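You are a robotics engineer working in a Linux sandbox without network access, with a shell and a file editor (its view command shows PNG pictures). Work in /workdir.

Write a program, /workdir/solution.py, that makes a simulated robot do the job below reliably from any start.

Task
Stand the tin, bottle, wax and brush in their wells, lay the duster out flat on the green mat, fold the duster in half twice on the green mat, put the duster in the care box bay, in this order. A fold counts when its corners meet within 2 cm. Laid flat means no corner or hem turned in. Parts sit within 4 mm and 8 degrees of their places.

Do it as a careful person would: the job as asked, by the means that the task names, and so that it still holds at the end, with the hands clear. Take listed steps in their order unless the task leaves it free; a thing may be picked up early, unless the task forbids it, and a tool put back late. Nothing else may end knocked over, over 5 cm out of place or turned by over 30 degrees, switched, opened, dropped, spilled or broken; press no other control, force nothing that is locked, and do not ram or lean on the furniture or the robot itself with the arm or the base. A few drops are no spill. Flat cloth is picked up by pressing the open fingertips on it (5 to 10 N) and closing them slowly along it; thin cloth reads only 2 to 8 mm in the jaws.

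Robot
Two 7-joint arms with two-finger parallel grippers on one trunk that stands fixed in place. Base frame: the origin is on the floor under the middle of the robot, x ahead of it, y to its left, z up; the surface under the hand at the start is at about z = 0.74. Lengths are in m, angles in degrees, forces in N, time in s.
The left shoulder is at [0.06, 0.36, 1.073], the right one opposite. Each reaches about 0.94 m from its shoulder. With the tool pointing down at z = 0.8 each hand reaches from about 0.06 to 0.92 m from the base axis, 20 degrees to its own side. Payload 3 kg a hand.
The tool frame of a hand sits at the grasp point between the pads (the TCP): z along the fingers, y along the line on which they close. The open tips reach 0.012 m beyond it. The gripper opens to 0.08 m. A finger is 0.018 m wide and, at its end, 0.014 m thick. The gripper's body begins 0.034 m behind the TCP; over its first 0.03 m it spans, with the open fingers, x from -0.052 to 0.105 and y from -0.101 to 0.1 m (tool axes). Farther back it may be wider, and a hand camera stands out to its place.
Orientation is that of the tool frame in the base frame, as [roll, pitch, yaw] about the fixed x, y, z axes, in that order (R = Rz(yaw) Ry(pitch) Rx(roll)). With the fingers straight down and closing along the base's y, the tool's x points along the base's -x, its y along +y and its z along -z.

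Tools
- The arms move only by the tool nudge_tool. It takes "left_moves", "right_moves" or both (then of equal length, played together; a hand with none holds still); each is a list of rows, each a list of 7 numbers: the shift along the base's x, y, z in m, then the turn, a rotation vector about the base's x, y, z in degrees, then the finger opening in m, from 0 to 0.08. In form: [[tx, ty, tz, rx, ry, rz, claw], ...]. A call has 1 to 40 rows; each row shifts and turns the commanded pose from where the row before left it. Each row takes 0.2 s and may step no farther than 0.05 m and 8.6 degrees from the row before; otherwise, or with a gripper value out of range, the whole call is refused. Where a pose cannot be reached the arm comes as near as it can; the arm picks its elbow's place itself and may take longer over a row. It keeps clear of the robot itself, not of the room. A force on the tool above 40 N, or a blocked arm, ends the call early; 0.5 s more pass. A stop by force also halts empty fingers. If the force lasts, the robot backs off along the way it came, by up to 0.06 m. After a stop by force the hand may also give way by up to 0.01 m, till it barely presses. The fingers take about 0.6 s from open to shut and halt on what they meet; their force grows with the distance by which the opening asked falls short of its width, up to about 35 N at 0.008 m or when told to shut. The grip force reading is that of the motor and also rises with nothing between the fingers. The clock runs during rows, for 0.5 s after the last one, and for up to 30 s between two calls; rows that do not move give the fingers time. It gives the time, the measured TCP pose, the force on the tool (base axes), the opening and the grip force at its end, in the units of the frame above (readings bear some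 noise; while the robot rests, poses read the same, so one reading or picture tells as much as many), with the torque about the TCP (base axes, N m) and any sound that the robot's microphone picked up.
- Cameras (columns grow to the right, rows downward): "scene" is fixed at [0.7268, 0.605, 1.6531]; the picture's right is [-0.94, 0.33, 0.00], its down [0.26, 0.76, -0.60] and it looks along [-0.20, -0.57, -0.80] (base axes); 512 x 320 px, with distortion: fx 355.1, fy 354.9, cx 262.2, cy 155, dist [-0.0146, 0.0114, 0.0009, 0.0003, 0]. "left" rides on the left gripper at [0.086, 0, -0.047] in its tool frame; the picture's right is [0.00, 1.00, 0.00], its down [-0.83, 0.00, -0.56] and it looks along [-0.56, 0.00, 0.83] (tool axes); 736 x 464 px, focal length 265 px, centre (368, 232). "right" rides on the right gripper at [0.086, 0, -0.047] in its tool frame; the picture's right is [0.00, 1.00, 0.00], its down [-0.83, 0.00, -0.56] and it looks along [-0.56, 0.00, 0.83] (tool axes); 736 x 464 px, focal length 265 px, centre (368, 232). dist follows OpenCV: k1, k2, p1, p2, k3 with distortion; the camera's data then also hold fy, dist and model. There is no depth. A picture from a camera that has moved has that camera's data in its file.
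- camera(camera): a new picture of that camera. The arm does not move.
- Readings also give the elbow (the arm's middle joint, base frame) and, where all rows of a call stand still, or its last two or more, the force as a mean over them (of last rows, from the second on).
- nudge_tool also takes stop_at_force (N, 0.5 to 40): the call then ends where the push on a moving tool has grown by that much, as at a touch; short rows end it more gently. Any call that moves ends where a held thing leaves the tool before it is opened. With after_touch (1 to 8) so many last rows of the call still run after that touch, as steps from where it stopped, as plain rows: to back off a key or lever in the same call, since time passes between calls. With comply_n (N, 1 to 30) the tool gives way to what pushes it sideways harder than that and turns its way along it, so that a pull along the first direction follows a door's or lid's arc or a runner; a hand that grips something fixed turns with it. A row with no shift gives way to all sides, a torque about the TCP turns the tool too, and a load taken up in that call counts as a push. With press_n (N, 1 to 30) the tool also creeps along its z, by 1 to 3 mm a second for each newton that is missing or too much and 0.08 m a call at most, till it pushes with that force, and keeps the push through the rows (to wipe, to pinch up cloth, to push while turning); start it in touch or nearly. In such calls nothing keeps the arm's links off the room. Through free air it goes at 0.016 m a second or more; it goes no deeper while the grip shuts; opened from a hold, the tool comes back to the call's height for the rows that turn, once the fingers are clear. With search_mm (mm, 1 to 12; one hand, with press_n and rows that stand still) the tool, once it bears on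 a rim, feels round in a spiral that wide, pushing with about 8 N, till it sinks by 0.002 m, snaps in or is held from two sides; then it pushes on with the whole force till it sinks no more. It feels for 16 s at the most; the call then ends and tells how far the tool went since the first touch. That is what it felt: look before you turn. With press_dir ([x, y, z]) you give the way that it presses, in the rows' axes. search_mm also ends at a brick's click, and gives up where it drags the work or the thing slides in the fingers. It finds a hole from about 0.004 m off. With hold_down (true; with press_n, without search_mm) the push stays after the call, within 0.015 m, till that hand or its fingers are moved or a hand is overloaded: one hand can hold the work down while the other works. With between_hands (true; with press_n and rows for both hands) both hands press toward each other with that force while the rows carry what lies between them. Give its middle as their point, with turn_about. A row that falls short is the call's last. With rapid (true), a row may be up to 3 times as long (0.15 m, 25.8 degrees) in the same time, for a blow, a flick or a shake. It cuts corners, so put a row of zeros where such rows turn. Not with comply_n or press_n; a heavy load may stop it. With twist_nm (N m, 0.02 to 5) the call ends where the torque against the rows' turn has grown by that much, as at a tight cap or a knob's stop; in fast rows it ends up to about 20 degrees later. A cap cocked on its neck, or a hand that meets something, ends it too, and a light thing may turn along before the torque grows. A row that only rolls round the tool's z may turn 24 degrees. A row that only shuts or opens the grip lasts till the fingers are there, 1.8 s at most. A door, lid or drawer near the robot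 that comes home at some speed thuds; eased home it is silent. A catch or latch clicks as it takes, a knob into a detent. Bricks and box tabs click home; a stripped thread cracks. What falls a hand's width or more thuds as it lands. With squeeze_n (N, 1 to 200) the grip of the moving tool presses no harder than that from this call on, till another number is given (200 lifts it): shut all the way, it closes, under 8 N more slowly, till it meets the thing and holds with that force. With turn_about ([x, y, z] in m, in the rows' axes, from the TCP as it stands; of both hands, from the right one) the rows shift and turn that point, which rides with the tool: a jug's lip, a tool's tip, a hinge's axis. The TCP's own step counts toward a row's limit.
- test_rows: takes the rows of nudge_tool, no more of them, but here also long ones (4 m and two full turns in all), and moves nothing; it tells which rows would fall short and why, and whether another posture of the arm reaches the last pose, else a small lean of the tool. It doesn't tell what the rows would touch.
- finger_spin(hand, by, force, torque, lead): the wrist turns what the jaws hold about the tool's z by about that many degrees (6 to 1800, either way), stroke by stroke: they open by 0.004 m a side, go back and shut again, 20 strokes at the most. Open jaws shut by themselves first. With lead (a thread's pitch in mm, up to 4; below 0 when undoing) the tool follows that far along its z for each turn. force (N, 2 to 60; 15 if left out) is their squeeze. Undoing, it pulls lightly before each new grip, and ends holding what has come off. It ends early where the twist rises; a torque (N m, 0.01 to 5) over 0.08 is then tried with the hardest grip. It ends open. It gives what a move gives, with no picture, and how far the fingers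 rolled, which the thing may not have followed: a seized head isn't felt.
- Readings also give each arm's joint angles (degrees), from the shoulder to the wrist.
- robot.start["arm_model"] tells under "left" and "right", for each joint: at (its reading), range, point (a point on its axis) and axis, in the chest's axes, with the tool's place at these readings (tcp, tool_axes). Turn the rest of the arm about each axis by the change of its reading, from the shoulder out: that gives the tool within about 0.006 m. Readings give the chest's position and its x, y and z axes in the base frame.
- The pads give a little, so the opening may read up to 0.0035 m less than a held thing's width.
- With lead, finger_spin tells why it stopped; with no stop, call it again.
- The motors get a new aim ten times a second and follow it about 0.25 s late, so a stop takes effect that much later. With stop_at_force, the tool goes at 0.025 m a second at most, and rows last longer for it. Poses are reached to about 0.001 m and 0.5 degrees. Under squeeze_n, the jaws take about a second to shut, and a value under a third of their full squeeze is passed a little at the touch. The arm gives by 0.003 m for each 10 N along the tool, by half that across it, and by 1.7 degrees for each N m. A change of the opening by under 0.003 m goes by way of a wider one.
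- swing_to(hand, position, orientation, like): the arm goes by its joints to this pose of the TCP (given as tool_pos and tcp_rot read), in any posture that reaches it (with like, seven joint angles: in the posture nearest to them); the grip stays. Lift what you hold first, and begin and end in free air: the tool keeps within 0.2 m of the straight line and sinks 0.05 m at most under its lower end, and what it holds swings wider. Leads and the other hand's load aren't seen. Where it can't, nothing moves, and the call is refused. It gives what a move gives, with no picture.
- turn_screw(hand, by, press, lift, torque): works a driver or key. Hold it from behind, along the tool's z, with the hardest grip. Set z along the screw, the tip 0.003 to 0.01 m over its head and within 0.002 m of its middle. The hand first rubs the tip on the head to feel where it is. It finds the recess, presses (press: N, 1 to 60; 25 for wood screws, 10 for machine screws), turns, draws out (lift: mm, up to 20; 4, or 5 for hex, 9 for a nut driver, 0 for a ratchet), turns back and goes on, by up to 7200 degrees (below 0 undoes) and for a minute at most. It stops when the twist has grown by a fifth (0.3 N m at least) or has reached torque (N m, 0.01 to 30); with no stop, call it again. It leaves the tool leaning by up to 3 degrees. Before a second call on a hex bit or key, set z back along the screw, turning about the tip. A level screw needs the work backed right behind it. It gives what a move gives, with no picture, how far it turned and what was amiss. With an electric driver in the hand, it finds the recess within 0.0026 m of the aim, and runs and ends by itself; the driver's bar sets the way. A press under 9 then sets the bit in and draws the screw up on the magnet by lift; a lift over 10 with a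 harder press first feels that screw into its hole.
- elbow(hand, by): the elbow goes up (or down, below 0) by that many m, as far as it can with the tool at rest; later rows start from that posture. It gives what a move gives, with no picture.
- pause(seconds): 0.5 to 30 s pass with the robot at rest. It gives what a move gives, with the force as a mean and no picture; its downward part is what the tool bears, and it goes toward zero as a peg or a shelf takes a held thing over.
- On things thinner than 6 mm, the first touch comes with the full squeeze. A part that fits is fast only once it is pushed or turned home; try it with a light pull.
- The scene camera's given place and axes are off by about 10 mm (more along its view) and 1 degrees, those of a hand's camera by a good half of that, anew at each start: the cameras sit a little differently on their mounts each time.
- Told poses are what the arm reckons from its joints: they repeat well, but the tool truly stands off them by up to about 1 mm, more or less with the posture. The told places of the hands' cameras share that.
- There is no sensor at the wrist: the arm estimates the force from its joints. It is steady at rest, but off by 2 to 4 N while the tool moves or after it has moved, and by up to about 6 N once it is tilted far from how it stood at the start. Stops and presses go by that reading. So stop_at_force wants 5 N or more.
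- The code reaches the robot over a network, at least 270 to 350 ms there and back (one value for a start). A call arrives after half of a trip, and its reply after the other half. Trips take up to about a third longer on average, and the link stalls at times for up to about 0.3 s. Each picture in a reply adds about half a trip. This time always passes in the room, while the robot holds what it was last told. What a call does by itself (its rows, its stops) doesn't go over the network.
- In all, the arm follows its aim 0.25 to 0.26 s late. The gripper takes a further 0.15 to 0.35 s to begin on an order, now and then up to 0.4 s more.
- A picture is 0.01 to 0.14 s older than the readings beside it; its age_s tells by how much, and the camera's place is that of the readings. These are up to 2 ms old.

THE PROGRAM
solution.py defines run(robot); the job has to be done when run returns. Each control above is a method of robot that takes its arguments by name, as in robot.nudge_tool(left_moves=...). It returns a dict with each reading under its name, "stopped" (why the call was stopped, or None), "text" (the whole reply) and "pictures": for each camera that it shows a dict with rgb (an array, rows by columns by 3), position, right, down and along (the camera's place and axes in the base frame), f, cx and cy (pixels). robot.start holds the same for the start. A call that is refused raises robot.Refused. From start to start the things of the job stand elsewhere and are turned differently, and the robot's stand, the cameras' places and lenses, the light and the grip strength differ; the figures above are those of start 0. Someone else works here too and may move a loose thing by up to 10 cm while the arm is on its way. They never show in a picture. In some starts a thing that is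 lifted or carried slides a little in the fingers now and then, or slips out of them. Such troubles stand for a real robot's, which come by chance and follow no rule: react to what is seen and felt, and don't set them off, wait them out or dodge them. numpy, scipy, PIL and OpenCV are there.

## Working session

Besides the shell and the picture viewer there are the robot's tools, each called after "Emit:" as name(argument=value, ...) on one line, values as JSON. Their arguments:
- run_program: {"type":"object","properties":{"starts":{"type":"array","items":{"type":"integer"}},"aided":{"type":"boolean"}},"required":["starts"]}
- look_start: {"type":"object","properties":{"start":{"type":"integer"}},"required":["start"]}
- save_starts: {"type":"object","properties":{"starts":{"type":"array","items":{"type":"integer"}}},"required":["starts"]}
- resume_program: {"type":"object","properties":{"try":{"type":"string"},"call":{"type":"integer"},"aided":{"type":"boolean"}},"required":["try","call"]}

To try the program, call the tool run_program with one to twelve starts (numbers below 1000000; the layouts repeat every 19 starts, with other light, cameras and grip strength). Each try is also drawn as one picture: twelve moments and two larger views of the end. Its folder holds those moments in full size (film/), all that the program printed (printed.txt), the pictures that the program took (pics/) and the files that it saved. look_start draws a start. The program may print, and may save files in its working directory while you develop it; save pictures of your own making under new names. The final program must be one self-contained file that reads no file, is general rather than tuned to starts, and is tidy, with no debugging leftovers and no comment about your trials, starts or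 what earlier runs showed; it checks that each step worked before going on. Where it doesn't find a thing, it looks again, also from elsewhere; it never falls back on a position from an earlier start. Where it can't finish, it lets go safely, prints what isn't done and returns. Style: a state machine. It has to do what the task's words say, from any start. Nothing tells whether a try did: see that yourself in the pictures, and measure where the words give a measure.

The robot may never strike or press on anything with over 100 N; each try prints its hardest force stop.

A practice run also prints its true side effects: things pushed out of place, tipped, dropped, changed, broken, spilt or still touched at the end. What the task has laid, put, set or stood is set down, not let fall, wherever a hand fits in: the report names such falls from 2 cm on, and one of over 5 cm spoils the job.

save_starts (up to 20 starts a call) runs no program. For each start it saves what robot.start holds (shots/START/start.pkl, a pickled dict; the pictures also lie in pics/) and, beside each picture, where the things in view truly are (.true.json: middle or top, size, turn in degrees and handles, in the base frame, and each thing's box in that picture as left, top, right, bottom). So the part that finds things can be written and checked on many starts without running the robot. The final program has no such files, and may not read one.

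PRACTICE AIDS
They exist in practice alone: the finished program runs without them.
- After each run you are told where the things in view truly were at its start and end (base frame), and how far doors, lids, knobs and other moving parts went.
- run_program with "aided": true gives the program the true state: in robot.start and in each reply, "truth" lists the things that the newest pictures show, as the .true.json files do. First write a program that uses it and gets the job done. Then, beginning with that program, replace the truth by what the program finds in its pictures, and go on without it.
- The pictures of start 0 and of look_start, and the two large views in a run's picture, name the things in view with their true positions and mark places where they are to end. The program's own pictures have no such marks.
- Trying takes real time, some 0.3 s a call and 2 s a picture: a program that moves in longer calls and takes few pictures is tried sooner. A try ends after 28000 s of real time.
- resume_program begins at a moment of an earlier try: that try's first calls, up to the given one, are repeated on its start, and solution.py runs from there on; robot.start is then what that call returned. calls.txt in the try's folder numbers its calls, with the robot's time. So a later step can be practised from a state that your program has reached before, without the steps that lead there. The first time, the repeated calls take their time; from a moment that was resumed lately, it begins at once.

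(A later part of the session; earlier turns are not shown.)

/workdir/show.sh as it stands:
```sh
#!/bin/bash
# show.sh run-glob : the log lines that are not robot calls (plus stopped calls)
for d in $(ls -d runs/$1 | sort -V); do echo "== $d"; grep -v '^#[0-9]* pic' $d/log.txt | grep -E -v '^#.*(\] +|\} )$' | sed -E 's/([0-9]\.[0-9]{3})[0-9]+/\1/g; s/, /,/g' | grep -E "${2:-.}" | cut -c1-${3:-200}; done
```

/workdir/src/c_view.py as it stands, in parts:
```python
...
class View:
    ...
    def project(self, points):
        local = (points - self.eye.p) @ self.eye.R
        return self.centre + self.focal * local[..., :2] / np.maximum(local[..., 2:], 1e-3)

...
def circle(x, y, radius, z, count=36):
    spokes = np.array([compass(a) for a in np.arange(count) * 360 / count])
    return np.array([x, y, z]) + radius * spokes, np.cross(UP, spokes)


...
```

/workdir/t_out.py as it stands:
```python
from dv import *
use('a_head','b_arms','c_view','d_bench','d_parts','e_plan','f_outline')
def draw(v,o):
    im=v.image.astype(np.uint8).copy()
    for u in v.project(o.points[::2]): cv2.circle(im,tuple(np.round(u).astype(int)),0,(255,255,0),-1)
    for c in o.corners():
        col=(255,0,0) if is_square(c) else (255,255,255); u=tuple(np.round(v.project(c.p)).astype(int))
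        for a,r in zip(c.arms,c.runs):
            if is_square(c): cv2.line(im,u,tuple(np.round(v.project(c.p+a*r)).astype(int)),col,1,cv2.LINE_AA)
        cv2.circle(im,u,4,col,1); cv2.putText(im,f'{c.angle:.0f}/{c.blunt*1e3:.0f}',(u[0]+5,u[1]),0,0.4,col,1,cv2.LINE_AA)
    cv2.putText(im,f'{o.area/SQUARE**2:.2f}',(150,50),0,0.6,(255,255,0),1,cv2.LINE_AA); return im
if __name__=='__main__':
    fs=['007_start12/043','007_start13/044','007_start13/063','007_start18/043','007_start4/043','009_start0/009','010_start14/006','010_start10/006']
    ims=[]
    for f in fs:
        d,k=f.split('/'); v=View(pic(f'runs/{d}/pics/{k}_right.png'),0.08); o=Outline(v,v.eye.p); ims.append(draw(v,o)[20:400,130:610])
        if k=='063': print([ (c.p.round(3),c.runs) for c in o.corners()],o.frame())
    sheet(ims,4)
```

Emit:
run_program(starts=[3,7,8,9,11,15,17,1,18,4], aided=true)

```text
start 3: the program ran to its end; ended at 199 s after 77 calls; force stops 0; side effects: none; picture: runs/024_start3/film.png
truly, at the start (base frame, m): dubbin tin middle [0.465, 0.283, 0.754], turned -109.0 degrees; oil bottle middle [0.442, 0.139, 0.779], turned 144.0 degrees; wax block middle [0.477, 0.006, 0.757], turned 159.0 degrees; horsehair brush middle [0.498, -0.071, 0.757], turned -122.0 degrees; duster middle [0.62, -0.273, 0.759], its own corners [[0.615, -0.166, 0.741], [0.624, -0.263, 0.741], [0.706, -0.378, 0.741], [0.566, -0.225, 0.741]], 20% lying open; green mat top [0.628, -0.23, 0.74], turned -90.0 degrees; care box bay top [0.641, 0.095, 0.746], turned -90.0 degrees; wooden care box middle [0.678, 0.095, 0.753], turned -90.0 degrees; order box lid flap middle [0.648, 0.438, 0.741], turned to 0.0 degrees (shut 90.0, open 0.0); pocket panel middle [0.718, -0.545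, 0.759], turned -90.0 degrees; order box lid middle [0.648, 0.541, 0.741], turned to 0.0 degrees (shut 90.0, open 0.0); order box right lid wing middle [0.539, 0.538, 0.741], turned to 0.0 degrees (shut 90.0, open 0.0); flap panel middle [0.808, -0.545, 0.759], turned -90.0 degrees; order box left lid wing middle [0.757, 0.538, 0.741], turned to 0.0 degrees (shut 90.0, open 0.0); ring tab middle [0.913, -0.467, 0.759], turned -90.0 degrees
truly, at the end (base frame, m): dubbin tin middle [0.465, 0.283, 0.754], turned -109.0 degrees; oil bottle middle [0.442, 0.139, 0.779], turned 144.0 degrees; wax block middle [0.477, 0.006, 0.757], turned 159.0 degrees; horsehair brush middle [0.498, -0.071, 0.757], turned -122.0 degrees; duster middle [0.665, -0.239, 0.75], its own corners [[0.698, -0.077, 0.755], [0.734, -0.186, 0.766], [0.646, -0.416, 0.747], [0.524, -0.285, 0.743]], 45% lying open; green mat top [0.628, -0.23, 0.74], turned -90.0 degrees; care box bay top [0.641, 0.095, 0.746], turned -90.0 degrees; order box right lid wing middle [0.539, 0.538, 0.741], turned to 0.0 degrees (shut 90.0, open 0.0); order box lid middle [0.648, 0.541, 0.741], turned to 0.0 degrees (shut 90.0, open 0.0); order box back wall middle [0.648, 0.649, 0.741], turned to -0.0 degrees (shut 90.0, open 0.0); order box lid flap middle [0.648, 0.438, 0.741], turned to 0.0 degrees (shut 90.0, open 0.0)
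truly, parts that move: order box lid flap turns from 90 (shut) to 0 (open) degrees: 0 at the start, 0 to 0 on the way, 0 at the end; order box lid turns from 90 (shut) to 0 (open) degrees: 0 at the start, 0 to 0 on the way, 0 at the end; order box right lid wing turns from 90 (shut) to 0 (open) degrees: 0 at the start, 0 to 0 on the way, 0 at the end; order box left lid wing turns from 90 (shut) to 0 (open) degrees: 0 at the start, 0 to 0 on the way, 0 at the end; order box right back ear turns from 90 (shut) to 0 (open) degrees: 0 at the start, 0 to 0 on the way, 0 at the end; order box right side turns from 90 (shut) to 0 (open) degrees: 0 at the start, 0 to 0 on the way, 0 at the end; order box back wall turns from 90 (shut) to 0 (open) degrees: -0 at the start, -0 to -0 on the way, -0 at the end; order box right front ear turns from 90 (shut) to 0 (open) degrees: -0 at the start, -0 to -0 on the way, -0 at the end
Setback: stopped in row 10 (left hand): the held thing left the tool; the commanded pose is now the measured one

start 7: the program ran to its end; ended at 226 s after 82 calls; force stops 0; side effects: none; picture: runs/024_start7/film.png
truly, at the start (base frame, m): dubbin tin middle [0.538, 0.155, 0.754], turned -83.0 degrees; oil bottle middle [0.626, 0.274, 0.779], turned -161.0 degrees; wax block middle [0.545, 0.091, 0.757], turned -13.0 degrees; horsehair brush middle [0.506, 0.237, 0.757], turned 115.0 degrees; duster middle [0.71, -0.206, 0.761], its own corners [[0.635, -0.095, 0.744], [0.692, -0.233, 0.741], [0.85, -0.225, 0.741], [0.631, -0.231, 0.754]], 22% lying open; green mat top [0.678, -0.23, 0.74], turned -90.0 degrees; care box bay top [0.691, 0.095, 0.746], turned -90.0 degrees; wooden care box middle [0.728, 0.095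, 0.753], turned -90.0 degrees; order box lid flap middle [0.698, 0.437, 0.741], turned to 0.0 degrees (shut 90.0, open 0.0); order box right lid wing middle [0.589, 0.538, 0.741], turned to 0.0 degrees (shut 90.0, open 0.0); order box lid middle [0.698, 0.541, 0.741], turned to 0.0 degrees (shut 90.0, open 0.0); pocket panel middle [0.768, -0.545, 0.759], turned -90.0 degrees; order box left lid wing middle [0.807, 0.537, 0.741], turned to 0.0 degrees (shut 90.0, open 0.0)
truly, at the end (base frame, m): dubbin tin middle [0.538, 0.155, 0.754], turned -83.0 degrees; oil bottle middle [0.626, 0.274, 0.779], turned -161.0 degrees; wax block middle [0.545, 0.091, 0.757], turned -13.0 degrees; horsehair brush middle [0.506, 0.237, 0.757], turned 115.0 degrees; duster middle [0.703, -0.214, 0.749], its own corners [[0.576, -0.181, 0.742], [0.722, -0.402, 0.744], [0.609, -0.235, 0.741], [0.721, -0.062, 0.747]], 43% lying open; green mat top [0.678, -0.23, 0.74], turned -90.0 degrees; care box bay top [0.691, 0.095, 0.746], turned -90.0 degrees; order box right back ear middle [0.58, 0.65, 0.741], turned to 0.0 degrees (shut 90.0, open 0.0); order box right lid wing middle [0.589, 0.538, 0.741], turned to 0.0 degrees (shut 90.0, open 0.0); order box right side middle [0.58, 0.761, 0.741], turned to 0.0 degrees (shut 90.0, open 0.0); order box lid middle [0.698, 0.541, 0.741], turned to 0.0 degrees (shut 90.0, open 0.0); order box back wall middle [0.698, 0.649, 0.741], turned to -0.0 degrees (shut 90.0, open 0.0); order box lid flap middle [0.698, 0.437, 0.741], turned to 0.0 degrees (shut 90.0, open 0.0); order box right front ear middle [0.58, 0.873, 0.741], turned to -0.0 degrees (shut 90.0, open 0.0); order box middle [0.698, 0.761, 0.741], turned 180.0 degrees
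truly, parts that move: order box lid flap turns from 90 (shut) to 0 (open) degrees: 0 at the start, 0 to 0 on the way, 0 at the end; order box right lid wing turns from 90 (shut) to 0 (open) degrees: 0 at the start, 0 to 0 on the way, 0 at the end; order box lid turns from 90 (shut) to 0 (open) degrees: 0 at the start, 0 to 0 on the way, 0 at the end; order box left lid wing turns from 90 (shut) to 0 (open) degrees: 0 at the start, 0 to 0 on the way, 0 at the end; order box right back ear turns from 90 (shut) to 0 (open) degrees: 0 at the start, 0 to 0 on the way, 0 at the end; order box right side turns from 90 (shut) to 0 (open) degrees: 0 at the start, 0 to 0 on the way, 0 at the end; order box back wall turns from 90 (shut) to 0 (open) degrees: -0 at the start, -0 to -0 on the way, -0 at the end; order box right front ear turns from 90 (shut) to 0 (open) degrees: -0 at the start, -0 to -0 on the way, -0 at the end
Setback: the way for the duster is out of reach

start 8: the program ran to its end; ended at 246 s after 93 calls; force stops 0; side effects: none; picture: runs/024_start8/film.png
truly, at the start (base frame, m): dubbin tin middle [0.371, 0.16, 0.754], turned -75.0 degrees; oil bottle middle [0.418, 0.233, 0.779], turned -56.0 degrees; wax block middle [0.428, 0.323, 0.757], turned 18.0 degrees; horsehair brush middle [0.427, 0.025, 0.757], turned 47.0 degrees; duster middle [0.543, -0.191, 0.764], its own corners [[0.525, -0.079, 0.741], [0.509, -0.202, 0.741], [0.632, -0.244, 0.743], [0.49, -0.17, 0.755]], 17% lying open; green mat top [0.578, -0.18, 0.74], turned -90.0 degrees; care box bay top [0.591, 0.145, 0.746], turned -90.0 degrees; wooden care box middle [0.628, 0.145, 0.753], turned -90.0 degrees; order box lid flap middle [0.598, 0.487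, 0.741], turned to 0.0 degrees (shut 90.0, open 0.0); order box right lid wing middle [0.489, 0.588, 0.741], turned to 0.0 degrees (shut 90.0, open 0.0); order box lid middle [0.598, 0.591, 0.741], turned to 0.0 degrees (shut 90.0, open 0.0); order box left lid wing middle [0.707, 0.588, 0.741], turned to 0.0 degrees (shut 90.0, open 0.0)
truly, at the end (base frame, m): dubbin tin middle [0.371, 0.16, 0.754], turned -75.0 degrees; oil bottle middle [0.418, 0.233, 0.779], turned -56.0 degrees; wax block middle [0.428, 0.323, 0.757], turned 18.0 degrees; horsehair brush middle [0.427, 0.025, 0.757], turned 47.0 degrees; duster middle [0.563, -0.189, 0.742], its own corners [[0.703, -0.034, 0.742], [0.717, -0.326, 0.749], [0.428, -0.346, 0.741], [0.411, -0.051, 0.741]], 99% lying open; green mat top [0.578, -0.18, 0.74], turned -90.0 degrees; care box bay top [0.591, 0.145, 0.746], turned -90.0 degrees; order box lid middle [0.598, 0.591, 0.741], turned to 0.0 degrees (shut 90.0, open 0.0); order box lid flap middle [0.598, 0.487, 0.741], turned to 0.0 degrees (shut 90.0, open 0.0)
truly, parts that move: order box lid flap turns from 90 (shut) to 0 (open) degrees: 0 at the start, 0 to 0 on the way, 0 at the end; order box right lid wing turns from 90 (shut) to 0 (open) degrees: 0 at the start, 0 to 0 on the way, 0 at the end; order box lid turns from 90 (shut) to 0 (open) degrees: 0 at the start, 0 to 0 on the way, 0 at the end; order box left lid wing turns from 90 (shut) to 0 (open) degrees: 0 at the start, 0 to 0 on the way, 0 at the end; order box back wall turns from 90 (shut) to 0 (open) degrees: -0 at the start, -0 to -0 on the way, -0 at the end; order box left back ear turns from 90 (shut) to 0 (open) degrees: 0 at the start, 0 to 0 on the way, 0 at the end

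start 9: the program ran to its end; ended at 246 s after 76 calls; force stops 0; side effects: none; picture: runs/024_start9/film.png
truly, at the start (base frame, m): dubbin tin middle [0.49, 0.147, 0.754], turned -65.0 degrees; oil bottle middle [0.472, 0.238, 0.779], turned -149.0 degrees; wax block middle [0.578, 0.203, 0.757], turned 14.0 degrees; horsehair brush middle [0.536, -0.051, 0.757], turned -78.0 degrees; duster middle [0.676, -0.336, 0.756], its own corners [[0.683, -0.201, 0.745], [0.684, -0.308, 0.741], [0.772, -0.44, 0.741], [0.565, -0.34, 0.741]], 33% lying open; green mat top [0.678, -0.28, 0.74], turned -90.0 degrees; care box bay top [0.691, 0.045, 0.746], turned -90.0 degrees; order box lid flap middle [0.698, 0.387, 0.741], turned to 0.0 degrees (shut 90.0, open 0.0); wooden care box middle [0.728, 0.045, 0.753], turned -90.0 degrees; order box right lid wing middle [0.589, 0.488, 0.741], turned to 0.0 degrees (shut 90.0, open 0.0); order box lid middle [0.698, 0.491, 0.741], turned to 0.0 degrees (shut 90.0, open 0.0)
truly, at the end (base frame, m): dubbin tin middle [0.49, 0.147, 0.754], turned -65.0 degrees; oil bottle middle [0.472, 0.238, 0.779], turned -149.0 degrees; wax block middle [0.578, 0.203, 0.757], turned 14.0 degrees; horsehair brush middle [0.536, -0.051, 0.757], turned -78.0 degrees; duster middle [0.736, -0.32, 0.746], its own corners [[0.789, -0.111, 0.743], [0.635, -0.313, 0.745], [0.726, -0.517, 0.748], [0.619, -0.35, 0.741]], 39% lying open; green mat top [0.678, -0.28, 0.74], turned -90.0 degrees; care box bay top [0.691, 0.045, 0.746], turned -90.0 degrees; order box right back ear middle [0.58, 0.6, 0.741], turned to 0.0 degrees (shut 90.0, open 0.0); order box right lid wing middle [0.589, 0.488, 0.741], turned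 to 0.0 degrees (shut 90.0, open 0.0); order box right side middle [0.58, 0.711, 0.741], turned to 0.0 degrees (shut 90.0, open 0.0); order box back wall middle [0.698, 0.599, 0.741], turned to -0.0 degrees (shut 90.0, open 0.0); order box right front ear middle [0.58, 0.823, 0.741], turned to -0.0 degrees (shut 90.0, open 0.0); order box lid middle [0.698, 0.491, 0.741], turned to 0.0 degrees (shut 90.0, open 0.0); order box middle [0.698, 0.711, 0.741], turned 180.0 degrees
truly, parts that move: order box lid flap turns from 90 (shut) to 0 (open) degrees: 0 at the start, 0 to 0 on the way, 0 at the end; order box right lid wing turns from 90 (shut) to 0 (open) degrees: 0 at the start, 0 to 0 on the way, 0 at the end; order box lid turns from 90 (shut) to 0 (open) degrees: 0 at the start, 0 to 0 on the way, 0 at the end; order box right back ear turns from 90 (shut) to 0 (open) degrees: 0 at the start, 0 to 0 on the way, 0 at the end; order box right side turns from 90 (shut) to 0 (open) degrees: 0 at the start, 0 to 0 on the way, 0 at the end; order box back wall turns from 90 (shut) to 0 (open) degrees: -0 at the start, -0 to -0 on the way, -0 at the end; order box right front ear turns from 90 (shut) to 0 (open) degrees: -0 at the start, -0 to -0 on the way, -0 at the end

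start 11: the program ran to its end; ended at 255 s after 89 calls; force stops 0; side effects: none; picture: runs/024_start11/film.png
truly, at the start (base frame, m): dubbin tin middle [0.524, 0.153, 0.754], turned 169.0 degrees; oil bottle middle [0.675, 0.319, 0.779], turned 73.0 degrees; wax block middle [0.489, 0.269, 0.757], turned 35.0 degrees; horsehair brush middle [0.498, 0.059, 0.757], turned -84.0 degrees; duster middle [0.719, -0.186, 0.758], its own corners [[0.664, -0.093, 0.741], [0.699, -0.185, 0.741], [0.818, -0.221, 0.745], [0.644, -0.239, 0.741]], 24% lying open; green mat top [0.678, -0.18, 0.74], turned -90.0 degrees; care box bay top [0.691, 0.145, 0.746], turned -90.0 degrees; wooden care box middle [0.728, 0.145, 0.753], turned -90.0 degrees; pocket panel middle [0.768, -0.495, 0.759], turned -90.0 degrees; flap panel middle [0.858, -0.495, 0.759], turned -90.0 degrees
truly, at the end (base frame, m): dubbin tin middle [0.524, 0.153, 0.754], turned 169.0 degrees; oil bottle middle [0.675, 0.319, 0.779], turned 73.0 degrees; wax block middle [0.489, 0.269, 0.757], turned 35.0 degrees; horsehair brush middle [0.498, 0.059, 0.757], turned -84.0 degrees; duster middle [0.669, -0.223, 0.744], its own corners [[0.708, -0.419, 0.761], [0.596, -0.231, 0.743], [0.71, -0.018, 0.761], [0.525, -0.218, 0.743]], 52% lying open; green mat top [0.678, -0.18, 0.74], turned -90.0 degrees; care box bay top [0.691, 0.145, 0.746], turned -90.0 degrees; order box right lid wing middle [0.589, 0.588, 0.741], turned to 0.0 degrees (shut 90.0, open 0.0); order box right back ear middle [0.58, 0.7, 0.741], turned to 0.0 degrees (shut 90.0, open 0.0); order box right side middle [0.58, 0.811, 0.741], turned to 0.0 degrees (shut 90.0, open 0.0); order box lid middle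 [0.698, 0.591, 0.741], turned to 0.0 degrees (shut 90.0, open 0.0); order box lid flap middle [0.698, 0.488, 0.741], turned to 0.0 degrees (shut 90.0, open 0.0); order box back wall middle [0.698, 0.699, 0.741], turned to -0.0 degrees (shut 90.0, open 0.0)
truly, parts that move: order box right lid wing turns from 90 (shut) to 0 (open) degrees: 0 at the start, 0 to 0 on the way, 0 at the end; order box right back ear turns from 90 (shut) to 0 (open) degrees: 0 at the start, 0 to 0 on the way, 0 at the end; order box right side turns from 90 (shut) to 0 (open) degrees: 0 at the start, 0 to 0 on the way, 0 at the end; order box lid turns from 90 (shut) to 0 (open) degrees: 0 at the start, 0 to 0 on the way, 0 at the end; order box lid flap turns from 90 (shut) to 0 (open) degrees: 0 at the start, 0 to 0 on the way, 0 at the end; order box back wall turns from 90 (shut) to 0 (open) degrees: -0 at the start, -0 to -0 on the way, -0 at the end
Setback: the left arm fell short
Setback: the left arm fell short

start 15: the program ran to its end; ended at 248 s after 81 calls; force stops 0; side effects: none; picture: runs/024_start15/film.png
truly, at the start (base frame, m): dubbin tin middle [0.496, 0.192, 0.754], turned 23.0 degrees; oil bottle middle [0.675, 0.307, 0.779], turned -80.0 degrees; wax block middle [0.533, 0.022, 0.757], turned -173.0 degrees; horsehair brush middle [0.49, 0.097, 0.757], turned 180.0 degrees; duster middle [0.653, -0.2, 0.759], its own corners [[0.592, -0.102, 0.741], [0.637, -0.202, 0.741], [0.78, -0.248, 0.754], [0.589, -0.199, 0.741]], 25% lying open; green mat top [0.678, -0.18, 0.74], turned -90.0 degrees; care box bay top [0.691, 0.145, 0.746], turned -90.0 degrees; wooden care box middle [0.728, 0.145, 0.753], turned -90.0 degrees
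truly, at the end (base frame, m): dubbin tin middle [0.496, 0.192, 0.754], turned 23.0 degrees; oil bottle middle [0.675, 0.307, 0.779], turned -80.0 degrees; wax block middle [0.533, 0.022, 0.757], turned -173.0 degrees; horsehair brush middle [0.49, 0.097, 0.757], turned 180.0 degrees; duster middle [0.7, -0.172, 0.744], its own corners [[0.759, -0.373, 0.741], [0.636, -0.137, 0.743], [0.67, 0.024, 0.747], [0.559, -0.219, 0.754]], 62% lying open; green mat top [0.678, -0.18, 0.74], turned -90.0 degrees; care box bay top [0.691, 0.145, 0.746], turned -90.0 degrees; order box right lid wing middle [0.589, 0.588, 0.741], turned to 0.0 degrees (shut 90.0, open 0.0); order box right back ear middle [0.58, 0.7, 0.741], turned to 0.0 degrees (shut 90.0, open 0.0); order box right side middle [0.58, 0.811, 0.741], turned to 0.0 degrees (shut 90.0, open 0.0); order box lid middle [0.698, 0.591, 0.741], turned to 0.0 degrees (shut 90.0, open 0.0); order box lid flap middle [0.698, 0.487, 0.741], turned to 0.0 degrees (shut 90.0, open 0.0); order box back wall middle [0.698, 0.699, 0.741], turned to -0.0 degrees (shut 90.0, open 0.0)
truly, parts that move: order box right lid wing turns from 90 (shut) to 0 (open) degrees: 0 at the start, 0 to 0 on the way, 0 at the end; order box right back ear turns from 90 (shut) to 0 (open) degrees: 0 at the start, 0 to 0 on the way, 0 at the end; order box right side turns from 90 (shut) to 0 (open) degrees: 0 at the start, 0 to 0 on the way, 0 at the end; order box lid turns from 90 (shut) to 0 (open) degrees: 0 at the start, 0 to 0 on the way, 0 at the end; order box lid flap turns from 90 (shut) to 0 (open) degrees: 0 at the start, 0 to 0 on the way, 0 at the end; order box back wall turns from 90 (shut) to 0 (open) degrees: -0 at the start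, -0 to -0 on the way, -0 at the end
Setback: stopped in row 9 (right hand): the held thing left the tool; the commanded pose is now the measured one

start 17: the program ran to its end; ended at 192 s after 72 calls; force stops 1, the hardest at 40 N; side effects: none; picture: runs/024_start17/film.png
truly, at the start (base frame, m): dubbin tin middle [0.528, 0.32, 0.754], turned 103.0 degrees; oil bottle middle [0.617, 0.354, 0.779], turned 83.0 degrees; wax block middle [0.529, 0.245, 0.757], turned 122.0 degrees; horsehair brush middle [0.485, 0.165, 0.757], turned -151.0 degrees; duster middle [0.687, -0.172, 0.762], its own corners [[0.655, -0.062, 0.746], [0.669, -0.184, 0.741], [0.786, -0.202, 0.747], [0.617, -0.143, 0.741]], 19% lying open; green mat top [0.678, -0.13, 0.74], turned -90.0 degrees; care box bay top [0.691, 0.195, 0.746], turned -90.0 degrees; wooden care box middle [0.728, 0.195, 0.753], turned -90.0 degrees; order box lid flap middle [0.698, 0.537, 0.741], turned to 0.0 degrees (shut 90.0, open 0.0); order box right lid wing middle [0.589, 0.638, 0.741], turned to 0.0 degrees (shut 90.0, open 0.0)
truly, at the end (base frame, m): dubbin tin middle [0.528, 0.32, 0.754], turned 103.0 degrees; oil bottle middle [0.617, 0.354, 0.779], turned 83.0 degrees; wax block middle [0.529, 0.245, 0.757], turned 122.0 degrees; horsehair brush middle [0.485, 0.165, 0.757], turned -151.0 degrees; duster middle [0.683, -0.113, 0.744], its own corners [[0.764, -0.272, 0.748], [0.611, -0.258, 0.741], [0.523, 0.019, 0.741], [0.797, 0.001, 0.765]], 75% lying open; green mat top [0.678, -0.13, 0.74], turned -90.0 degrees; care box bay top [0.691, 0.195, 0.746], turned -90.0 degrees
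truly, parts that move: order box lid flap turns from 90 (shut) to 0 (open) degrees: 0 at the start, 0 to 0 on the way, 0 at the end; order box right lid wing turns from 90 (shut) to 0 (open) degrees: 0 at the start, 0 to 0 on the way, 0 at the end; order box right back ear turns from 90 (shut) to 0 (open) degrees: 0 at the start, 0 to 0 on the way, 0 at the end; order box lid turns from 90 (shut) to 0 (open) degrees: 0 at the start, 0 to 0 on the way, 0 at the end; order box right side turns from 90 (shut) to 0 (open) degrees: 0 at the start, 0 to 0 on the way, 0 at the end; order box back wall turns from 90 (shut) to 0 (open) degrees: -0 at the start, -0 to -0 on the way, -0 at the end
Setback: stopped in row 6 (right hand): the force on the tool passed its limit at 40 N (the readings are from after the stop); the commanded pose is now the measured one

start 1: the program ran to its end; ended at 234 s after 88 calls; force stops 0; side effects: none; picture: runs/024_start1/film.png
truly, at the start (base frame, m): dubbin tin middle [0.475, 0.015, 0.754], turned 110.0 degrees; oil bottle middle [0.415, 0.154, 0.779], turned 110.0 degrees; wax block middle [0.477, 0.118, 0.757], turned 51.0 degrees; horsehair brush middle [0.538, 0.363, 0.757], turned -93.0 degrees; duster middle [0.644, -0.105, 0.757], its own corners [[0.561, -0.01, 0.742], [0.638, -0.084, 0.741], [0.776, -0.12, 0.741], [0.579, -0.137, 0.741]], 28% lying open; green mat top [0.628, -0.13, 0.74], turned -90.0 degrees; care box bay top [0.641, 0.195, 0.746], turned -90.0 degrees; wooden care box middle [0.678, 0.195, 0.753], turned -90.0 degrees; order box lid flap middle [0.648, 0.537, 0.741], turned to 0.0 degrees (shut 90.0, open 0.0); pocket panel middle [0.718, -0.445, 0.759], turned -90.0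 degrees; flap panel middle [0.808, -0.445, 0.759], turned -90.0 degrees; order box right lid wing middle [0.539, 0.638, 0.741], turned to 0.0 degrees (shut 90.0, open 0.0)
truly, at the end (base frame, m): dubbin tin middle [0.475, 0.015, 0.754], turned 110.0 degrees; oil bottle middle [0.415, 0.154, 0.779], turned 110.0 degrees; wax block middle [0.477, 0.118, 0.757], turned 51.0 degrees; horsehair brush middle [0.538, 0.363, 0.757], turned -93.0 degrees; duster middle [0.602, -0.145, 0.742], its own corners [[0.733, 0.015, 0.75], [0.449, -0.014, 0.754], [0.47, -0.303, 0.741], [0.752, -0.267, 0.741]], 99% lying open; green mat top [0.628, -0.13, 0.74], turned -90.0 degrees; care box bay top [0.641, 0.195, 0.746], turned -90.0 degrees; order box right lid wing middle [0.539, 0.638, 0.741], turned to 0.0 degrees (shut 90.0, open 0.0); order box right back ear middle [0.53, 0.75, 0.741], turned to 0.0 degrees (shut 90.0, open 0.0); order box lid flap middle [0.648, 0.537, 0.741], turned to 0.0 degrees (shut 90.0, open 0.0); order box lid middle [0.648, 0.641, 0.741], turned to 0.0 degrees (shut 90.0, open 0.0); order box back wall middle [0.648, 0.749, 0.741], turned to -0.0 degrees (shut 90.0, open 0.0); order box right side middle [0.53, 0.861, 0.741], turned to 0.0 degrees (shut 90.0, open 0.0)
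truly, parts that move: order box lid flap turns from 90 (shut) to 0 (open) degrees: 0 at the start, 0 to 0 on the way, 0 at the end; order box right lid wing turns from 90 (shut) to 0 (open) degrees: 0 at the start, 0 to 0 on the way, 0 at the end; order box right back ear turns from 90 (shut) to 0 (open) degrees: 0 at the start, 0 to 0 on the way, 0 at the end; order box lid turns from 90 (shut) to 0 (open) degrees: 0 at the start, 0 to 0 on the way, 0 at the end; order box back wall turns from 90 (shut) to 0 (open) degrees: -0 at the start, -0 to -0 on the way, -0 at the end; order box right side turns from 90 (shut) to 0 (open) degrees: 0 at the start, 0 to 0 on the way, 0 at the end

start 18: the program ran to its end; ended at 212 s after 74 calls; force stops 0; side effects: none; picture: runs/024_start18/film.png
truly, at the start (base frame, m): dubbin tin middle [0.381, 0.186, 0.754], turned -91.0 degrees; oil bottle middle [0.344, 0.274, 0.779], turned 67.0 degrees; wax block middle [0.43, -0.072, 0.757], turned 48.0 degrees; horsehair brush middle [0.374, 0.097, 0.757], turned 97.0 degrees; duster middle [0.551, -0.223, 0.758], its own corners [[0.548, -0.11, 0.741], [0.565, -0.207, 0.741], [0.641, -0.331, 0.741], [0.472, -0.206, 0.741]], 27% lying open; green mat top [0.528, -0.18, 0.74], turned -90.0 degrees; care box bay top [0.541, 0.145, 0.746], turned -90.0 degrees; wooden care box middle [0.578, 0.145, 0.753], turned -90.0 degrees; pocket panel middle [0.618, -0.495, 0.759], turned -90.0 degrees; order box lid flap middle [0.548, 0.487, 0.741], turned to 0.0 degrees (shut 90.0, open 0.0); flap panel middle [0.708, -0.495, 0.759], turned -90.0 degrees; ring tab middle [0.813, -0.417, 0.759], turned -90.0 degrees; panel rest middle [0.723, -0.495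, 0.748], turned -90.0 degrees
truly, at the end (base frame, m): dubbin tin middle [0.381, 0.186, 0.754], turned -91.0 degrees; oil bottle middle [0.344, 0.274, 0.779], turned 67.0 degrees; wax block middle [0.43, -0.072, 0.757], turned 48.0 degrees; horsehair brush middle [0.374, 0.097, 0.757], turned 97.0 degrees; duster middle [0.647, -0.2, 0.751], its own corners [[0.688, -0.268, 0.791], [0.628, -0.189, 0.741], [0.678, -0.004, 0.751], [0.623, -0.194, 0.758]], 33% lying open; green mat top [0.528, -0.18, 0.74], turned -90.0 degrees; care box bay top [0.541, 0.145, 0.746], turned -90.0 degrees; order box right side middle [0.43, 0.811, 0.741], turned to 0.0 degrees (shut 90.0, open 0.0); order box right front ear middle [0.43, 0.923, 0.741], turned to -0.0 degrees (shut 90.0, open 0.0)
truly, parts that move: order box lid flap turns from 90 (shut) to 0 (open) degrees: 0 at the start, 0 to 0 on the way, 0 at the end; order box right lid wing turns from 90 (shut) to 0 (open) degrees: 0 at the start, 0 to 0 on the way, 0 at the end; order box right back ear turns from 90 (shut) to 0 (open) degrees: 0 at the start, 0 to 0 on the way, 0 at the end; order box lid turns from 90 (shut) to 0 (open) degrees: 0 at the start, 0 to 0 on the way, 0 at the end; order box back wall turns from 90 (shut) to 0 (open) degrees: -0 at the start, -0 to -0 on the way, -0 at the end; order box right side turns from 90 (shut) to 0 (open) degrees: 0 at the start, 0 to 0 on the way, 0 at the end; order box left lid wing turns from 90 (shut) to 0 (open) degrees: 0 at the start, 0 to 0 on the way, 0 at the end; order box left back ear turns from 90 (shut) to 0 (open) degrees: 0 at the start, 0 to 0 on the way, 0 at the end
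Setback: stopped in row 9 (right hand): the held thing left the tool; the commanded pose is now the measured one
Setback: stopped in row 9 (right hand): the held thing left the tool; the commanded pose is now the measured one

start 4: the program ran to its end; ended at 173 s after 67 calls; force stops 0; side effects: none; picture: runs/024_start4/film.png
truly, at the start (base frame, m): dubbin tin middle [0.39, 0.327, 0.754], turned -102.0 degrees; oil bottle middle [0.54, 0.419, 0.779], turned -92.0 degrees; wax block middle [0.44, 0.245, 0.757], turned 98.0 degrees; horsehair brush middle [0.589, 0.079, 0.757], turned -108.0 degrees; duster middle [0.55, -0.101, 0.761], its own corners [[0.49, -0.003, 0.741], [0.542, -0.099, 0.741], [0.671, -0.155, 0.748], [0.484, -0.101, 0.741]], 22% lying open; green mat top [0.578, -0.08, 0.74], turned -90.0 degrees; care box bay top [0.591, 0.245, 0.746], turned -90.0 degrees; wooden care box middle [0.628, 0.245, 0.753], turned -90.0 degrees; order box lid flap middle [0.598, 0.587, 0.741], turned to 0.0 degrees (shut 90.0, open 0.0); pocket panel middle [0.668, -0.395, 0.759], turned -90.0 degrees; order box lid middle [0.598, 0.691, 0.741], turned to 0.0 degrees (shut 90.0, open 0.0); flap panel middle [0.758, -0.395, 0.759], turned -90.0 degrees; ring tab middle [0.863, -0.317, 0.759], turned -90.0 degrees; order box right lid wing middle [0.489, 0.688, 0.741], turned to 0.0 degrees (shut 90.0, open 0.0); order box left lid wing middle [0.707, 0.688, 0.741], turned to 0.0 degrees (shut 90.0, open 0.0)
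truly, at the end (base frame, m): dubbin tin middle [0.39, 0.327, 0.754], turned -102.0 degrees; oil bottle middle [0.54, 0.419, 0.779], turned -92.0 degrees; wax block middle [0.44, 0.245, 0.757], turned 98.0 degrees; horsehair brush middle [0.579, 0.079, 0.757], turned -98.0 degrees; duster middle [0.582, -0.088, 0.741], its own corners [[0.721, 0.061, 0.753], [0.72, -0.229, 0.757], [0.437, -0.238, 0.741], [0.439, 0.052, 0.741]], 98% lying open; green mat top [0.578, -0.08, 0.74], turned -90.0 degrees; care box bay top [0.591, 0.245, 0.746], turned -90.0 degrees; order box left lid wing middle [0.707, 0.688, 0.741], turned to 0.0 degrees (shut 90.0, open 0.0)
truly, parts that move: order box lid flap turns from 90 (shut) to 0 (open) degrees: 0 at the start, 0 to 0 on the way, 0 at the end; order box lid turns from 90 (shut) to 0 (open) degrees: 0 at the start, 0 to 0 on the way, 0 at the end; order box right lid wing turns from 90 (shut) to 0 (open) degrees: 0 at the start, 0 to 0 on the way, 0 at the end; order box left lid wing turns from 90 (shut) to 0 (open) degrees: 0 at the start, 0 to 0 on the way, 0 at the end; order box right back ear turns from 90 (shut) to 0 (open) degrees: 0 at the start, 0 to 0 on the way, 0 at the end; order box back wall turns from 90 (shut) to 0 (open) degrees: -0 at the start, -0 to -0 on the way, -0 at the end; order box right side turns from 90 (shut) to 0 (open) degrees: 0 at the start, 0 to 0 on the way, 0 at the end
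Setback: stopped in row 9 (right hand): the held thing left the tool; the commanded pose is now the measured one
```

```bash
cd /workdir && ./show.sh '024_*' 'ACT|SETB|taut|lifted' 110; cat tops.py; python3 tops.py '024_*' 6 0.42
```

```text
== runs/024_start1
ACT tip [0.585,-0.016] [0.716,-0.198]
lifted [0.002,0.002]
taut 0.268 stopped in row 21 (right hand): the force on the tool changed by as much as was asked; the commande
ACT tip [0.581,-0.062] [0.743,-0.263]
lifted [0.002,0.002]
taut 0.292 stopped in row 16 (right hand): the force on the tool changed by as much as was asked; the commande
ACT hem [0.533,-0.071] [0.662,-0.293]
lifted [0.002,0.001]
ACT hem [0.739,-0.001] [0.744,-0.258]
lifted [0.001,0.002]
== runs/024_start3
ACT tip [0.628,-0.184] [0.676,-0.378]
SETBACK stopped in row 10 (left hand): the held thing left the tool; the commanded pose is now the measured on
ACT drag [0.681,-0.372]
lifted [0.002]
ACT tip [0.551,-0.154] [0.544,-0.458]
lifted [0.002,0.002]
taut 0.358 stopped in row 22 (right hand): the force on the tool changed by as much as was asked; the commande
ACT tip [0.653,-0.087] [0.696,-0.376]
lifted [0.009,0.003]
taut 0.339 stopped in row 19 (right hand): the force on the tool changed by as much as was asked; the commande
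== runs/024_start4
ACT tip [0.510,-0.013] [0.609,-0.191]
lifted [0.002,0.001]
taut 0.325 stopped in row 8 (right hand): the force on the tool changed by as much as was asked; the commanded
ACT hem [0.665,0.066] [0.463,-0.096]
lifted [0.002,0.002]
ACT hem [0.709,0.048] [0.709,-0.211]
SETBACK stopped in row 9 (right hand): the held thing left the tool; the commanded pose is now the measured on
ACT fold1
== runs/024_start7
ACT drag [0.657,-0.107]
lifted [0.002]
ACT tip [0.556,-0.155] [0.566,-0.461]
lifted [0.002,0.002]
taut 0.399 None [-0.6,-5.5,0.0] [-0.1,3.9,-0.5]
ACT hem [0.709,-0.088] [0.555,-0.252]
lifted [0.002,0.002]
SETBACK the way for the duster is out of reach
ACT tip [0.580,-0.144] [0.778,-0.341]
lifted [0.002,0.002]
taut 0.343 stopped in row 25 (left hand): the force on the tool changed by as much as was asked; the commanded
== runs/024_start8
ACT tip [0.536,-0.097] [0.543,-0.253]
lifted [0.004,0.004]
taut 0.201 stopped in row 21 (left hand): the force on the tool changed by as much as was asked; the commanded
ACT tip [0.701,-0.066] [0.520,-0.226]
lifted [0.002,0.002]
taut 0.262 stopped in row 11 (left hand): the force on the tool changed by as much as was asked; the commanded
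ACT hem [0.476,-0.033] [0.440,-0.294]
lifted [0.002,0.002]
ACT hem [0.442,-0.048] [0.450,-0.316]
lifted [0.001,0.002]
ACT fold1
== runs/024_start9
ACT drag [0.690,-0.228]
lifted [0.003]
ACT tip [0.535,-0.164] [0.555,-0.429]
lifted [0.002,0.005]
taut 0.317 stopped in row 21 (left hand): the force on the tool changed by as much as was asked; the commanded
ACT drag [0.756,-0.160]
lifted [0.002]
ACT tip [0.519,-0.154] [0.541,-0.414]
lifted [0.002,0.006]
taut 0.303 stopped in row 17 (right hand): the force on the tool changed by as much as was asked; the commande
== runs/024_start11
ACT tip [0.687,-0.089] [0.781,-0.298]
lifted [0.002,0.003]
taut 0.307 stopped in row 33 (left hand): the force on the tool changed by as much as was asked; the commanded
ACT tip [0.555,-0.197] [0.750,-0.336]
lifted [0.002,0.003]
SETBACK the left arm fell short
SETBACK the left arm fell short
ACT drag [0.746,-0.063]
lifted [0.002]
ACT tip [0.649,-0.114] [0.571,-0.430]
lifted [0.002,0.002]
taut 0.370 stopped in row 21 (left hand): the force on the tool changed by as much as was asked; the commanded
== runs/024_start15
ACT drag [0.614,-0.106]
lifted [0.002]
ACT tip [0.535,-0.129] [0.536,-0.394]
SETBACK stopped in row 9 (right hand): the held thing left the tool; the commanded pose is now the measured on
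ACT tip [0.605,-0.176] [0.545,-0.402]
lifted [0.002,0.002]
taut 0.284 stopped in row 21 (left hand): the force on the tool changed by as much as was asked; the commanded
ACT tip [0.637,-0.103] [0.787,-0.337]
lifted [0.002,0.003]
taut 0.327 stopped in row 21 (right hand): the force on the tool changed by as much as was asked; the commande
== runs/024_start17
ACT drag [0.676,-0.084]
lifted [0.001]
ACT tip [0.604,-0.022] [0.557,-0.312]
lifted [0.002,0.002]
taut 0.350 stopped in row 23 (right hand): the force on the tool changed by as much as was asked; the commande
ACT tip [0.741,-0.044] [0.716,-0.349]
SETBACK stopped in row 6 (right hand): the force on the tool passed its limit at 40 N (the readings are from a
ACT hem [0.592,-0.136] [0.722,-0.351]
lifted [0.002,0.001]
== runs/024_start18
ACT drag [0.566,-0.115]
lifted [0.003]
ACT tip [0.475,-0.187] [0.488,-0.439]
SETBACK stopped in row 9 (right hand): the held thing left the tool; the commanded pose is now the measured on
ACT tip [0.465,-0.198] [0.495,-0.432]
SETBACK stopped in row 9 (right hand): the held thing left the tool; the commanded pose is now the measured on
ACT tip [0.461,-0.223] [0.495,-0.422]
lifted [0.002,0.006]
taut 0.242 stopped in row 18 (right hand): the force on the tool changed by as much as was asked; the commande
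# tops.py run-glob cols scale : the top views of the duster with outlines and true corners
from t_out import *
import re
def shots(d):
    out={}
    with open(d+'/shots.pkl','rb') as f:
        while True:
            try: s=pickle.load(f); out[os.path.basename(s['file'])]=s
            except EOFError: return out
def views(d,tag='outline'):
    E,C,mat,box=pickle.load(open(d+'/cal.dev','rb')); S=shots(d); L=open(d+'/log.txt').read().split('\n')
    for i,l in enumerate(L):
        m=re.search(r'pic (\d+_(left|right)\.png)',l)
        if m and re.match(tag,L[i+1]):
            act=next((x for x in L[i+2:i+5] if x.startswith('ACT')),'')
            yield m[1],View(pic(d+'/pics/'+m[1]),S[m[1]]['jaw'],E[m[2]],C[m[2]]),S[m[1]]['truth'].get('duster'),act,Pose(*mat)
if __name__=='__main__':
    ims=[]; cols=int(sys.argv[2]); sc=float(sys.argv[3]); sel=sys.argv[4] if len(sys.argv)>4 else ':'
    for d in sorted(glob.glob('runs/'+sys.argv[1]),key=lambda s:int(s.split('start')[-1])):
        row=[]
        for name,v,t,act,mat in eval('list(views(d))['+sel+']'):
            try: im=draw(v,Outline(v,mat.p-[0.1,0,0]))
            except Setback: im=v.image.astype(np.uint8)
            for c in (t['own_corners'] if t else []): cv2.drawMarker(im,tuple(np.round(v.project(np.array(c))).astype(int)),(255,0,255),1,6)
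            im=im[15:345,175:575].copy(); cv2.putText(im,f"{d.split('start')[-1]}/{name[:3]} {act[4:]} {t['lies_open'] if t else ''}",(4,320),0,0.7,(255,255,0),2,cv2.LINE_AA)
            row.append(cv2.resize(im,None,fx=sc,fy=sc,interpolation=cv2.INTER_AREA))
        ims+=row
    sheet(ims,cols); print(len(ims))
49
```

View /workdir/v/m.png

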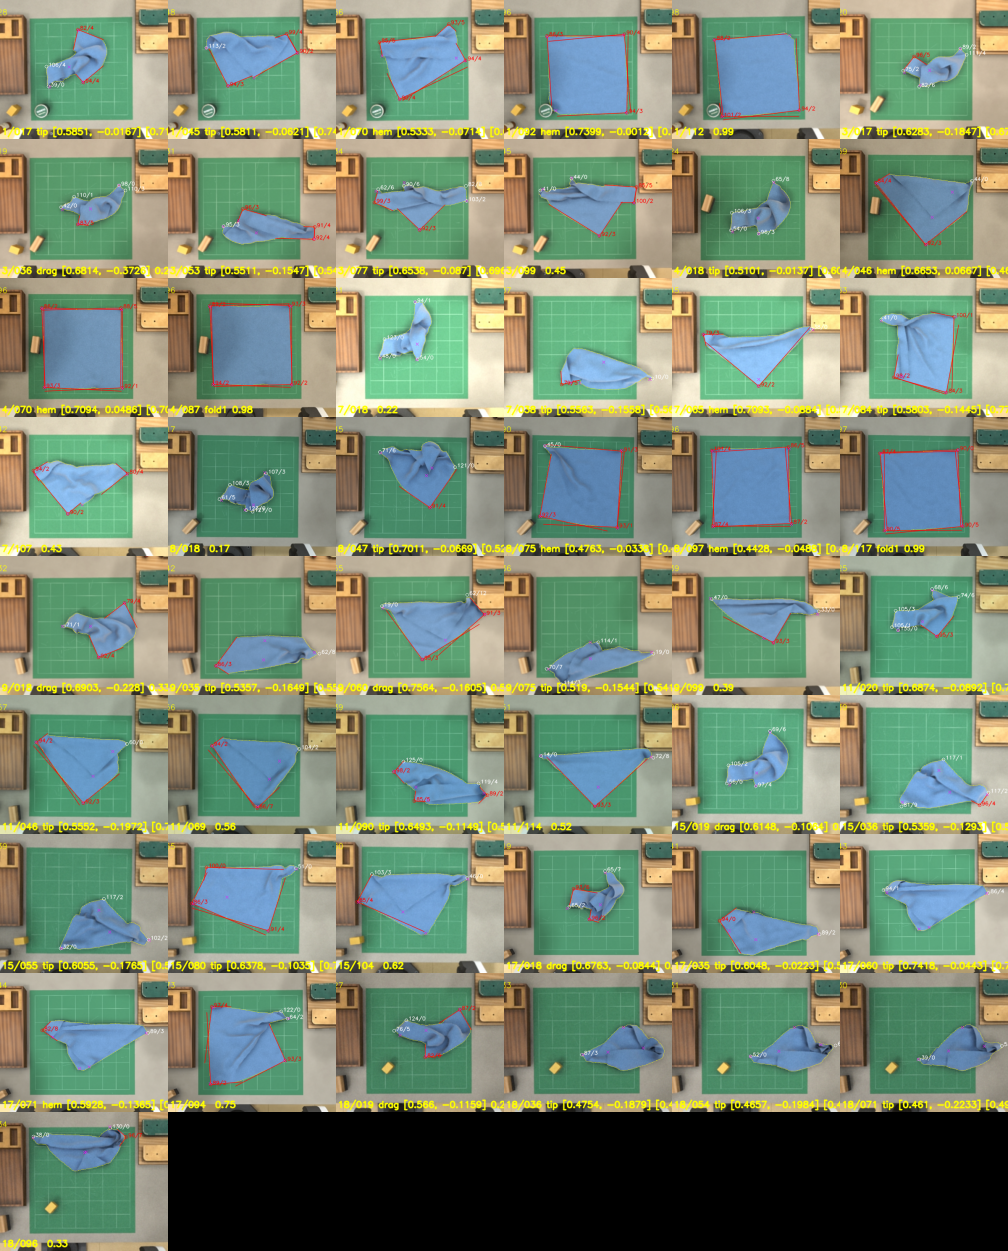

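```bash
cd /workdir && cat mm.py; sed -i 's/{act\[4:\]}/{act[4:8]}/' tops.py; python3 mm.py 0.62 5 024_start3=2: 024_start7=1: 024_start9=1: 024_start11=1: 024_start15=3: 024_start17=1:; grep -h -A1 -E '^outline' runs/024_start{3,7}/log.txt | cut -c1-330 | grep -v '^--'
```

```text
# mm.py scale cols run:ids ... : sheet of pictures from several runs (ids: python slice or comma list)
from dv import *
sc=float(sys.argv[1]); cols=int(sys.argv[2]); ims=[]
for a in sys.argv[3:]:
    r,sel=a.split('=');  d=sorted(glob.glob(f'runs/{r}*'))[0] if '_' not in r else 'runs/'+r
    f=sorted(glob.glob(d+'/pics/*.png'))
    f=eval('f['+sel+']') if ':' in sel else [x for x in f if int(os.path.basename(x).split('_')[0]) in map(int,sel.split(','))]
    for x in f:
        im=cv2.resize(cv2.imread(x)[:,:,::-1],(int(736*sc),int(464*sc)),interpolation=cv2.INTER_AREA); cv2.putText(im,r+'/'+os.path.basename(x)[:-4],(4,16),0,0.5,(255,255,0),1,cv2.LINE_AA); ims.append(im)
sheet(ims,cols)
outline 0.1999 True [([0.683, -0.402], 110, [0.03, 0.1], 3), ([0.707, -0.378], 89, [0.05, 0.03], 2), ([0.676, -0.203], 96, [0.06, 0.06], 5), ([0.622, -0.161], 76, [0.07, 0.06], 2), ([0.561, -0.222], 81, [0.04, 0.03], 7)]
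   TRUE 0.2 [[0.615, -0.166, 0.741], [0.624, -0.263, 0.741], [0.706, -0.378, 0.741], [0.566, -0.225, 0.741]] top 0.797 
outline 0.1919 True [([0.695, -0.399], 110, [0.03, 0.08], 3), ([0.716, -0.375], 97, [0.07, 0.03], 2), ([0.673, -0.205], 110, [0.04, 0.06], 1), ([0.634, -0.156], 43, [0.08, 0.05], 0), ([0.568, -0.219], 82, [0.04, 0.04], 5)]
   TRUE 0.2 [[0.624, -0.16, 0.743], [0.628, -0.267, 0.741], [0.716, -0.375, 0.742], [0.57, -0.221, 0.741]] top 0.788 
outline 0.3099 True [([0.513, -0.476], 92, [0.04, 0.14], 3), ([0.559, -0.478], 91, [0.04, 0.04], 4), ([0.627, -0.208], 96, [0.06, 0.09], 3), ([0.562, -0.134], 97, [0.03, 0.04], 3)]
   TRUE 0.33 [[0.56, -0.132, 0.741], [0.58, -0.193, 0.77], [0.514, -0.474, 0.748], [0.536, -0.259, 0.741]] top 0.779 
outline 0.3377 True [([0.656, -0.416], 103, [0.05, 0.1], 1), ([0.713, -0.414], 83, [0.11, 0.05], 8), ([0.713, -0.179], 91, [0.02, 0.03], 5), ([0.7, -0.083], 61, [0.05, 0.03], 6), ([0.648, -0.068], 95, [0.06, 0.05], 4), ([0.546, -0.241], 92, [0.14, 0.12], 3)]
   TRUE 0.34 [[0.688, -0.079, 0.754], [0.715, -0.185, 0.769], [0.657, -0.419, 0.741], [0.547, -0.239, 0.742]] top 0.787 
outline 0.4521 True [([0.649, -0.417], 100, [0.05, 0.05], 2), ([0.708, -0.428], 85, [0.12, 0.06], 5), ([0.741, -0.182], 46, [0.03, 0.03], 0), ([0.698, -0.064], 44, [0.03, 0.03], 0), ([0.524, -0.286], 92, [0.15, 0.23], 3)]
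   TRUE 0.45 [[0.698, -0.077, 0.755], [0.734, -0.186, 0.766], [0.646, -0.416, 0.747], [0.524, -0.285, 0.743]] top 0.783 
outline 0.2098 True [([0.635, -0.234], 52, [0.04, 0.04], 0), ([0.848, -0.225], 94, [0.08, 0.03], 1), ([0.71, -0.111], 123, [0.07, 0.09], 0), ([0.641, -0.093], 49, [0.04, 0.08], 0)]
   TRUE 0.22 [[0.635, -0.095, 0.744], [0.692, -0.233, 0.741], [0.85, -0.225, 0.741], [0.631, -0.231, 0.754]] top 0.811 
outline 0.3729 True [([0.563, -0.483], 10, [0.1, 0.03], 0), ([0.541, -0.143], 80, [0.07, 0.05], 5)]
   TRUE 0.39 [[0.56, -0.474, 0.741], [0.547, -0.211, 0.749], [0.548, -0.179, 0.751], [0.624, -0.301, 0.742]] top 0.785 
outline 0.4541 True [([0.752, -0.456], 36, [0.05, 0.3], 0), ([0.729, -0.05], 79, [0.05, 0.07], 3), ([0.536, -0.256], 92, [0.29, 0.26], 2)]
   TRUE 0.46 [[0.741, -0.451, 0.759], [0.535, -0.255, 0.741], [0.722, -0.06, 0.762], [0.56, -0.257, 0.741]] top 0.77 
outline 0.6338 True [([0.51, -0.327], 84, [0.26, 0.21], 2), ([0.794, -0.354], 100, [0.09, 0.28], 2), ([0.782, -0.082], 40, [0.06, 0.05], 0), ([0.567, -0.13], 97, [0.2, 0.09], 1)]
   TRUE 0.63 [[0.509, -0.326, 0.742], [0.787, -0.356, 0.755], [0.777, -0.082, 0.743], [0.57, -0.162, 0.755]] top 0.778 
outline 0.4209 True [([0.728, -0.404], 80, [0.06, 0.12], 4), ([0.738, -0.053], 95, [0.04, 0.06], 2), ([0.577, -0.181], 90, [0.06, 0.17], 2)]
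   TRUE 0.43 [[0.576, -0.181, 0.742], [0.722, -0.402, 0.744], [0.609, -0.235, 0.741], [0.721, -0.062, 0.747]] top 0.775 
```

View /workdir/v/m.png

```text
read_image /workdir/v/m.png failed: ret.returncode=1, ret.stderr=b'convert: the picture is 2280x8897 pixels; each side may be at most 4096\n'
```

```bash
cd /workdir && python3 - <<'E'
s=open('tops.py').read()
s=s.replace("sorted(glob.glob('runs/'+sys.argv[1]),","sorted(sum([glob.glob('runs/'+g) for g in sys.argv[1].split(',')],[]),")
s=s.replace("im=im[15:345,175:575].copy(); cv2.putText(im,f\"{d.split('start')[-1]}/{name[:3]} {act[4:8]} {t['lies_open'] if t else ''}\",(4,320),0,0.7,(255,255,0),2,cv2.LINE_AA)",
"""for x,y in re.findall(r'\\[(-?[\\d.]+), ?(-?[\\d.]+)\\]',act): cv2.circle(im,tuple(np.round(v.project(np.array([float(x),float(y),0.745]))).astype(int)),7,(0,0,0),2)
            c=np.round(v.project(mat.p)).astype(int); x0,y0=np.clip(c[0]-165,0,736-330),np.clip(c[1]-140,0,464-290)
            im=im[y0:y0+290,x0:x0+330].copy(); cv2.putText(im,f"{d.split('start')[-1]}/{name[:3]} {act[4:8]} {t['lies_open'] if t else ''}",(4,283),0,0.6,(255,255,0),2,cv2.LINE_AA)""")
open('tops.py','w').write(s)
E
python3 tops.py '024_start3,024_start7,024_start9,024_start11,024_start15,024_start17' 4 0.85 1:
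```

```text
24
```

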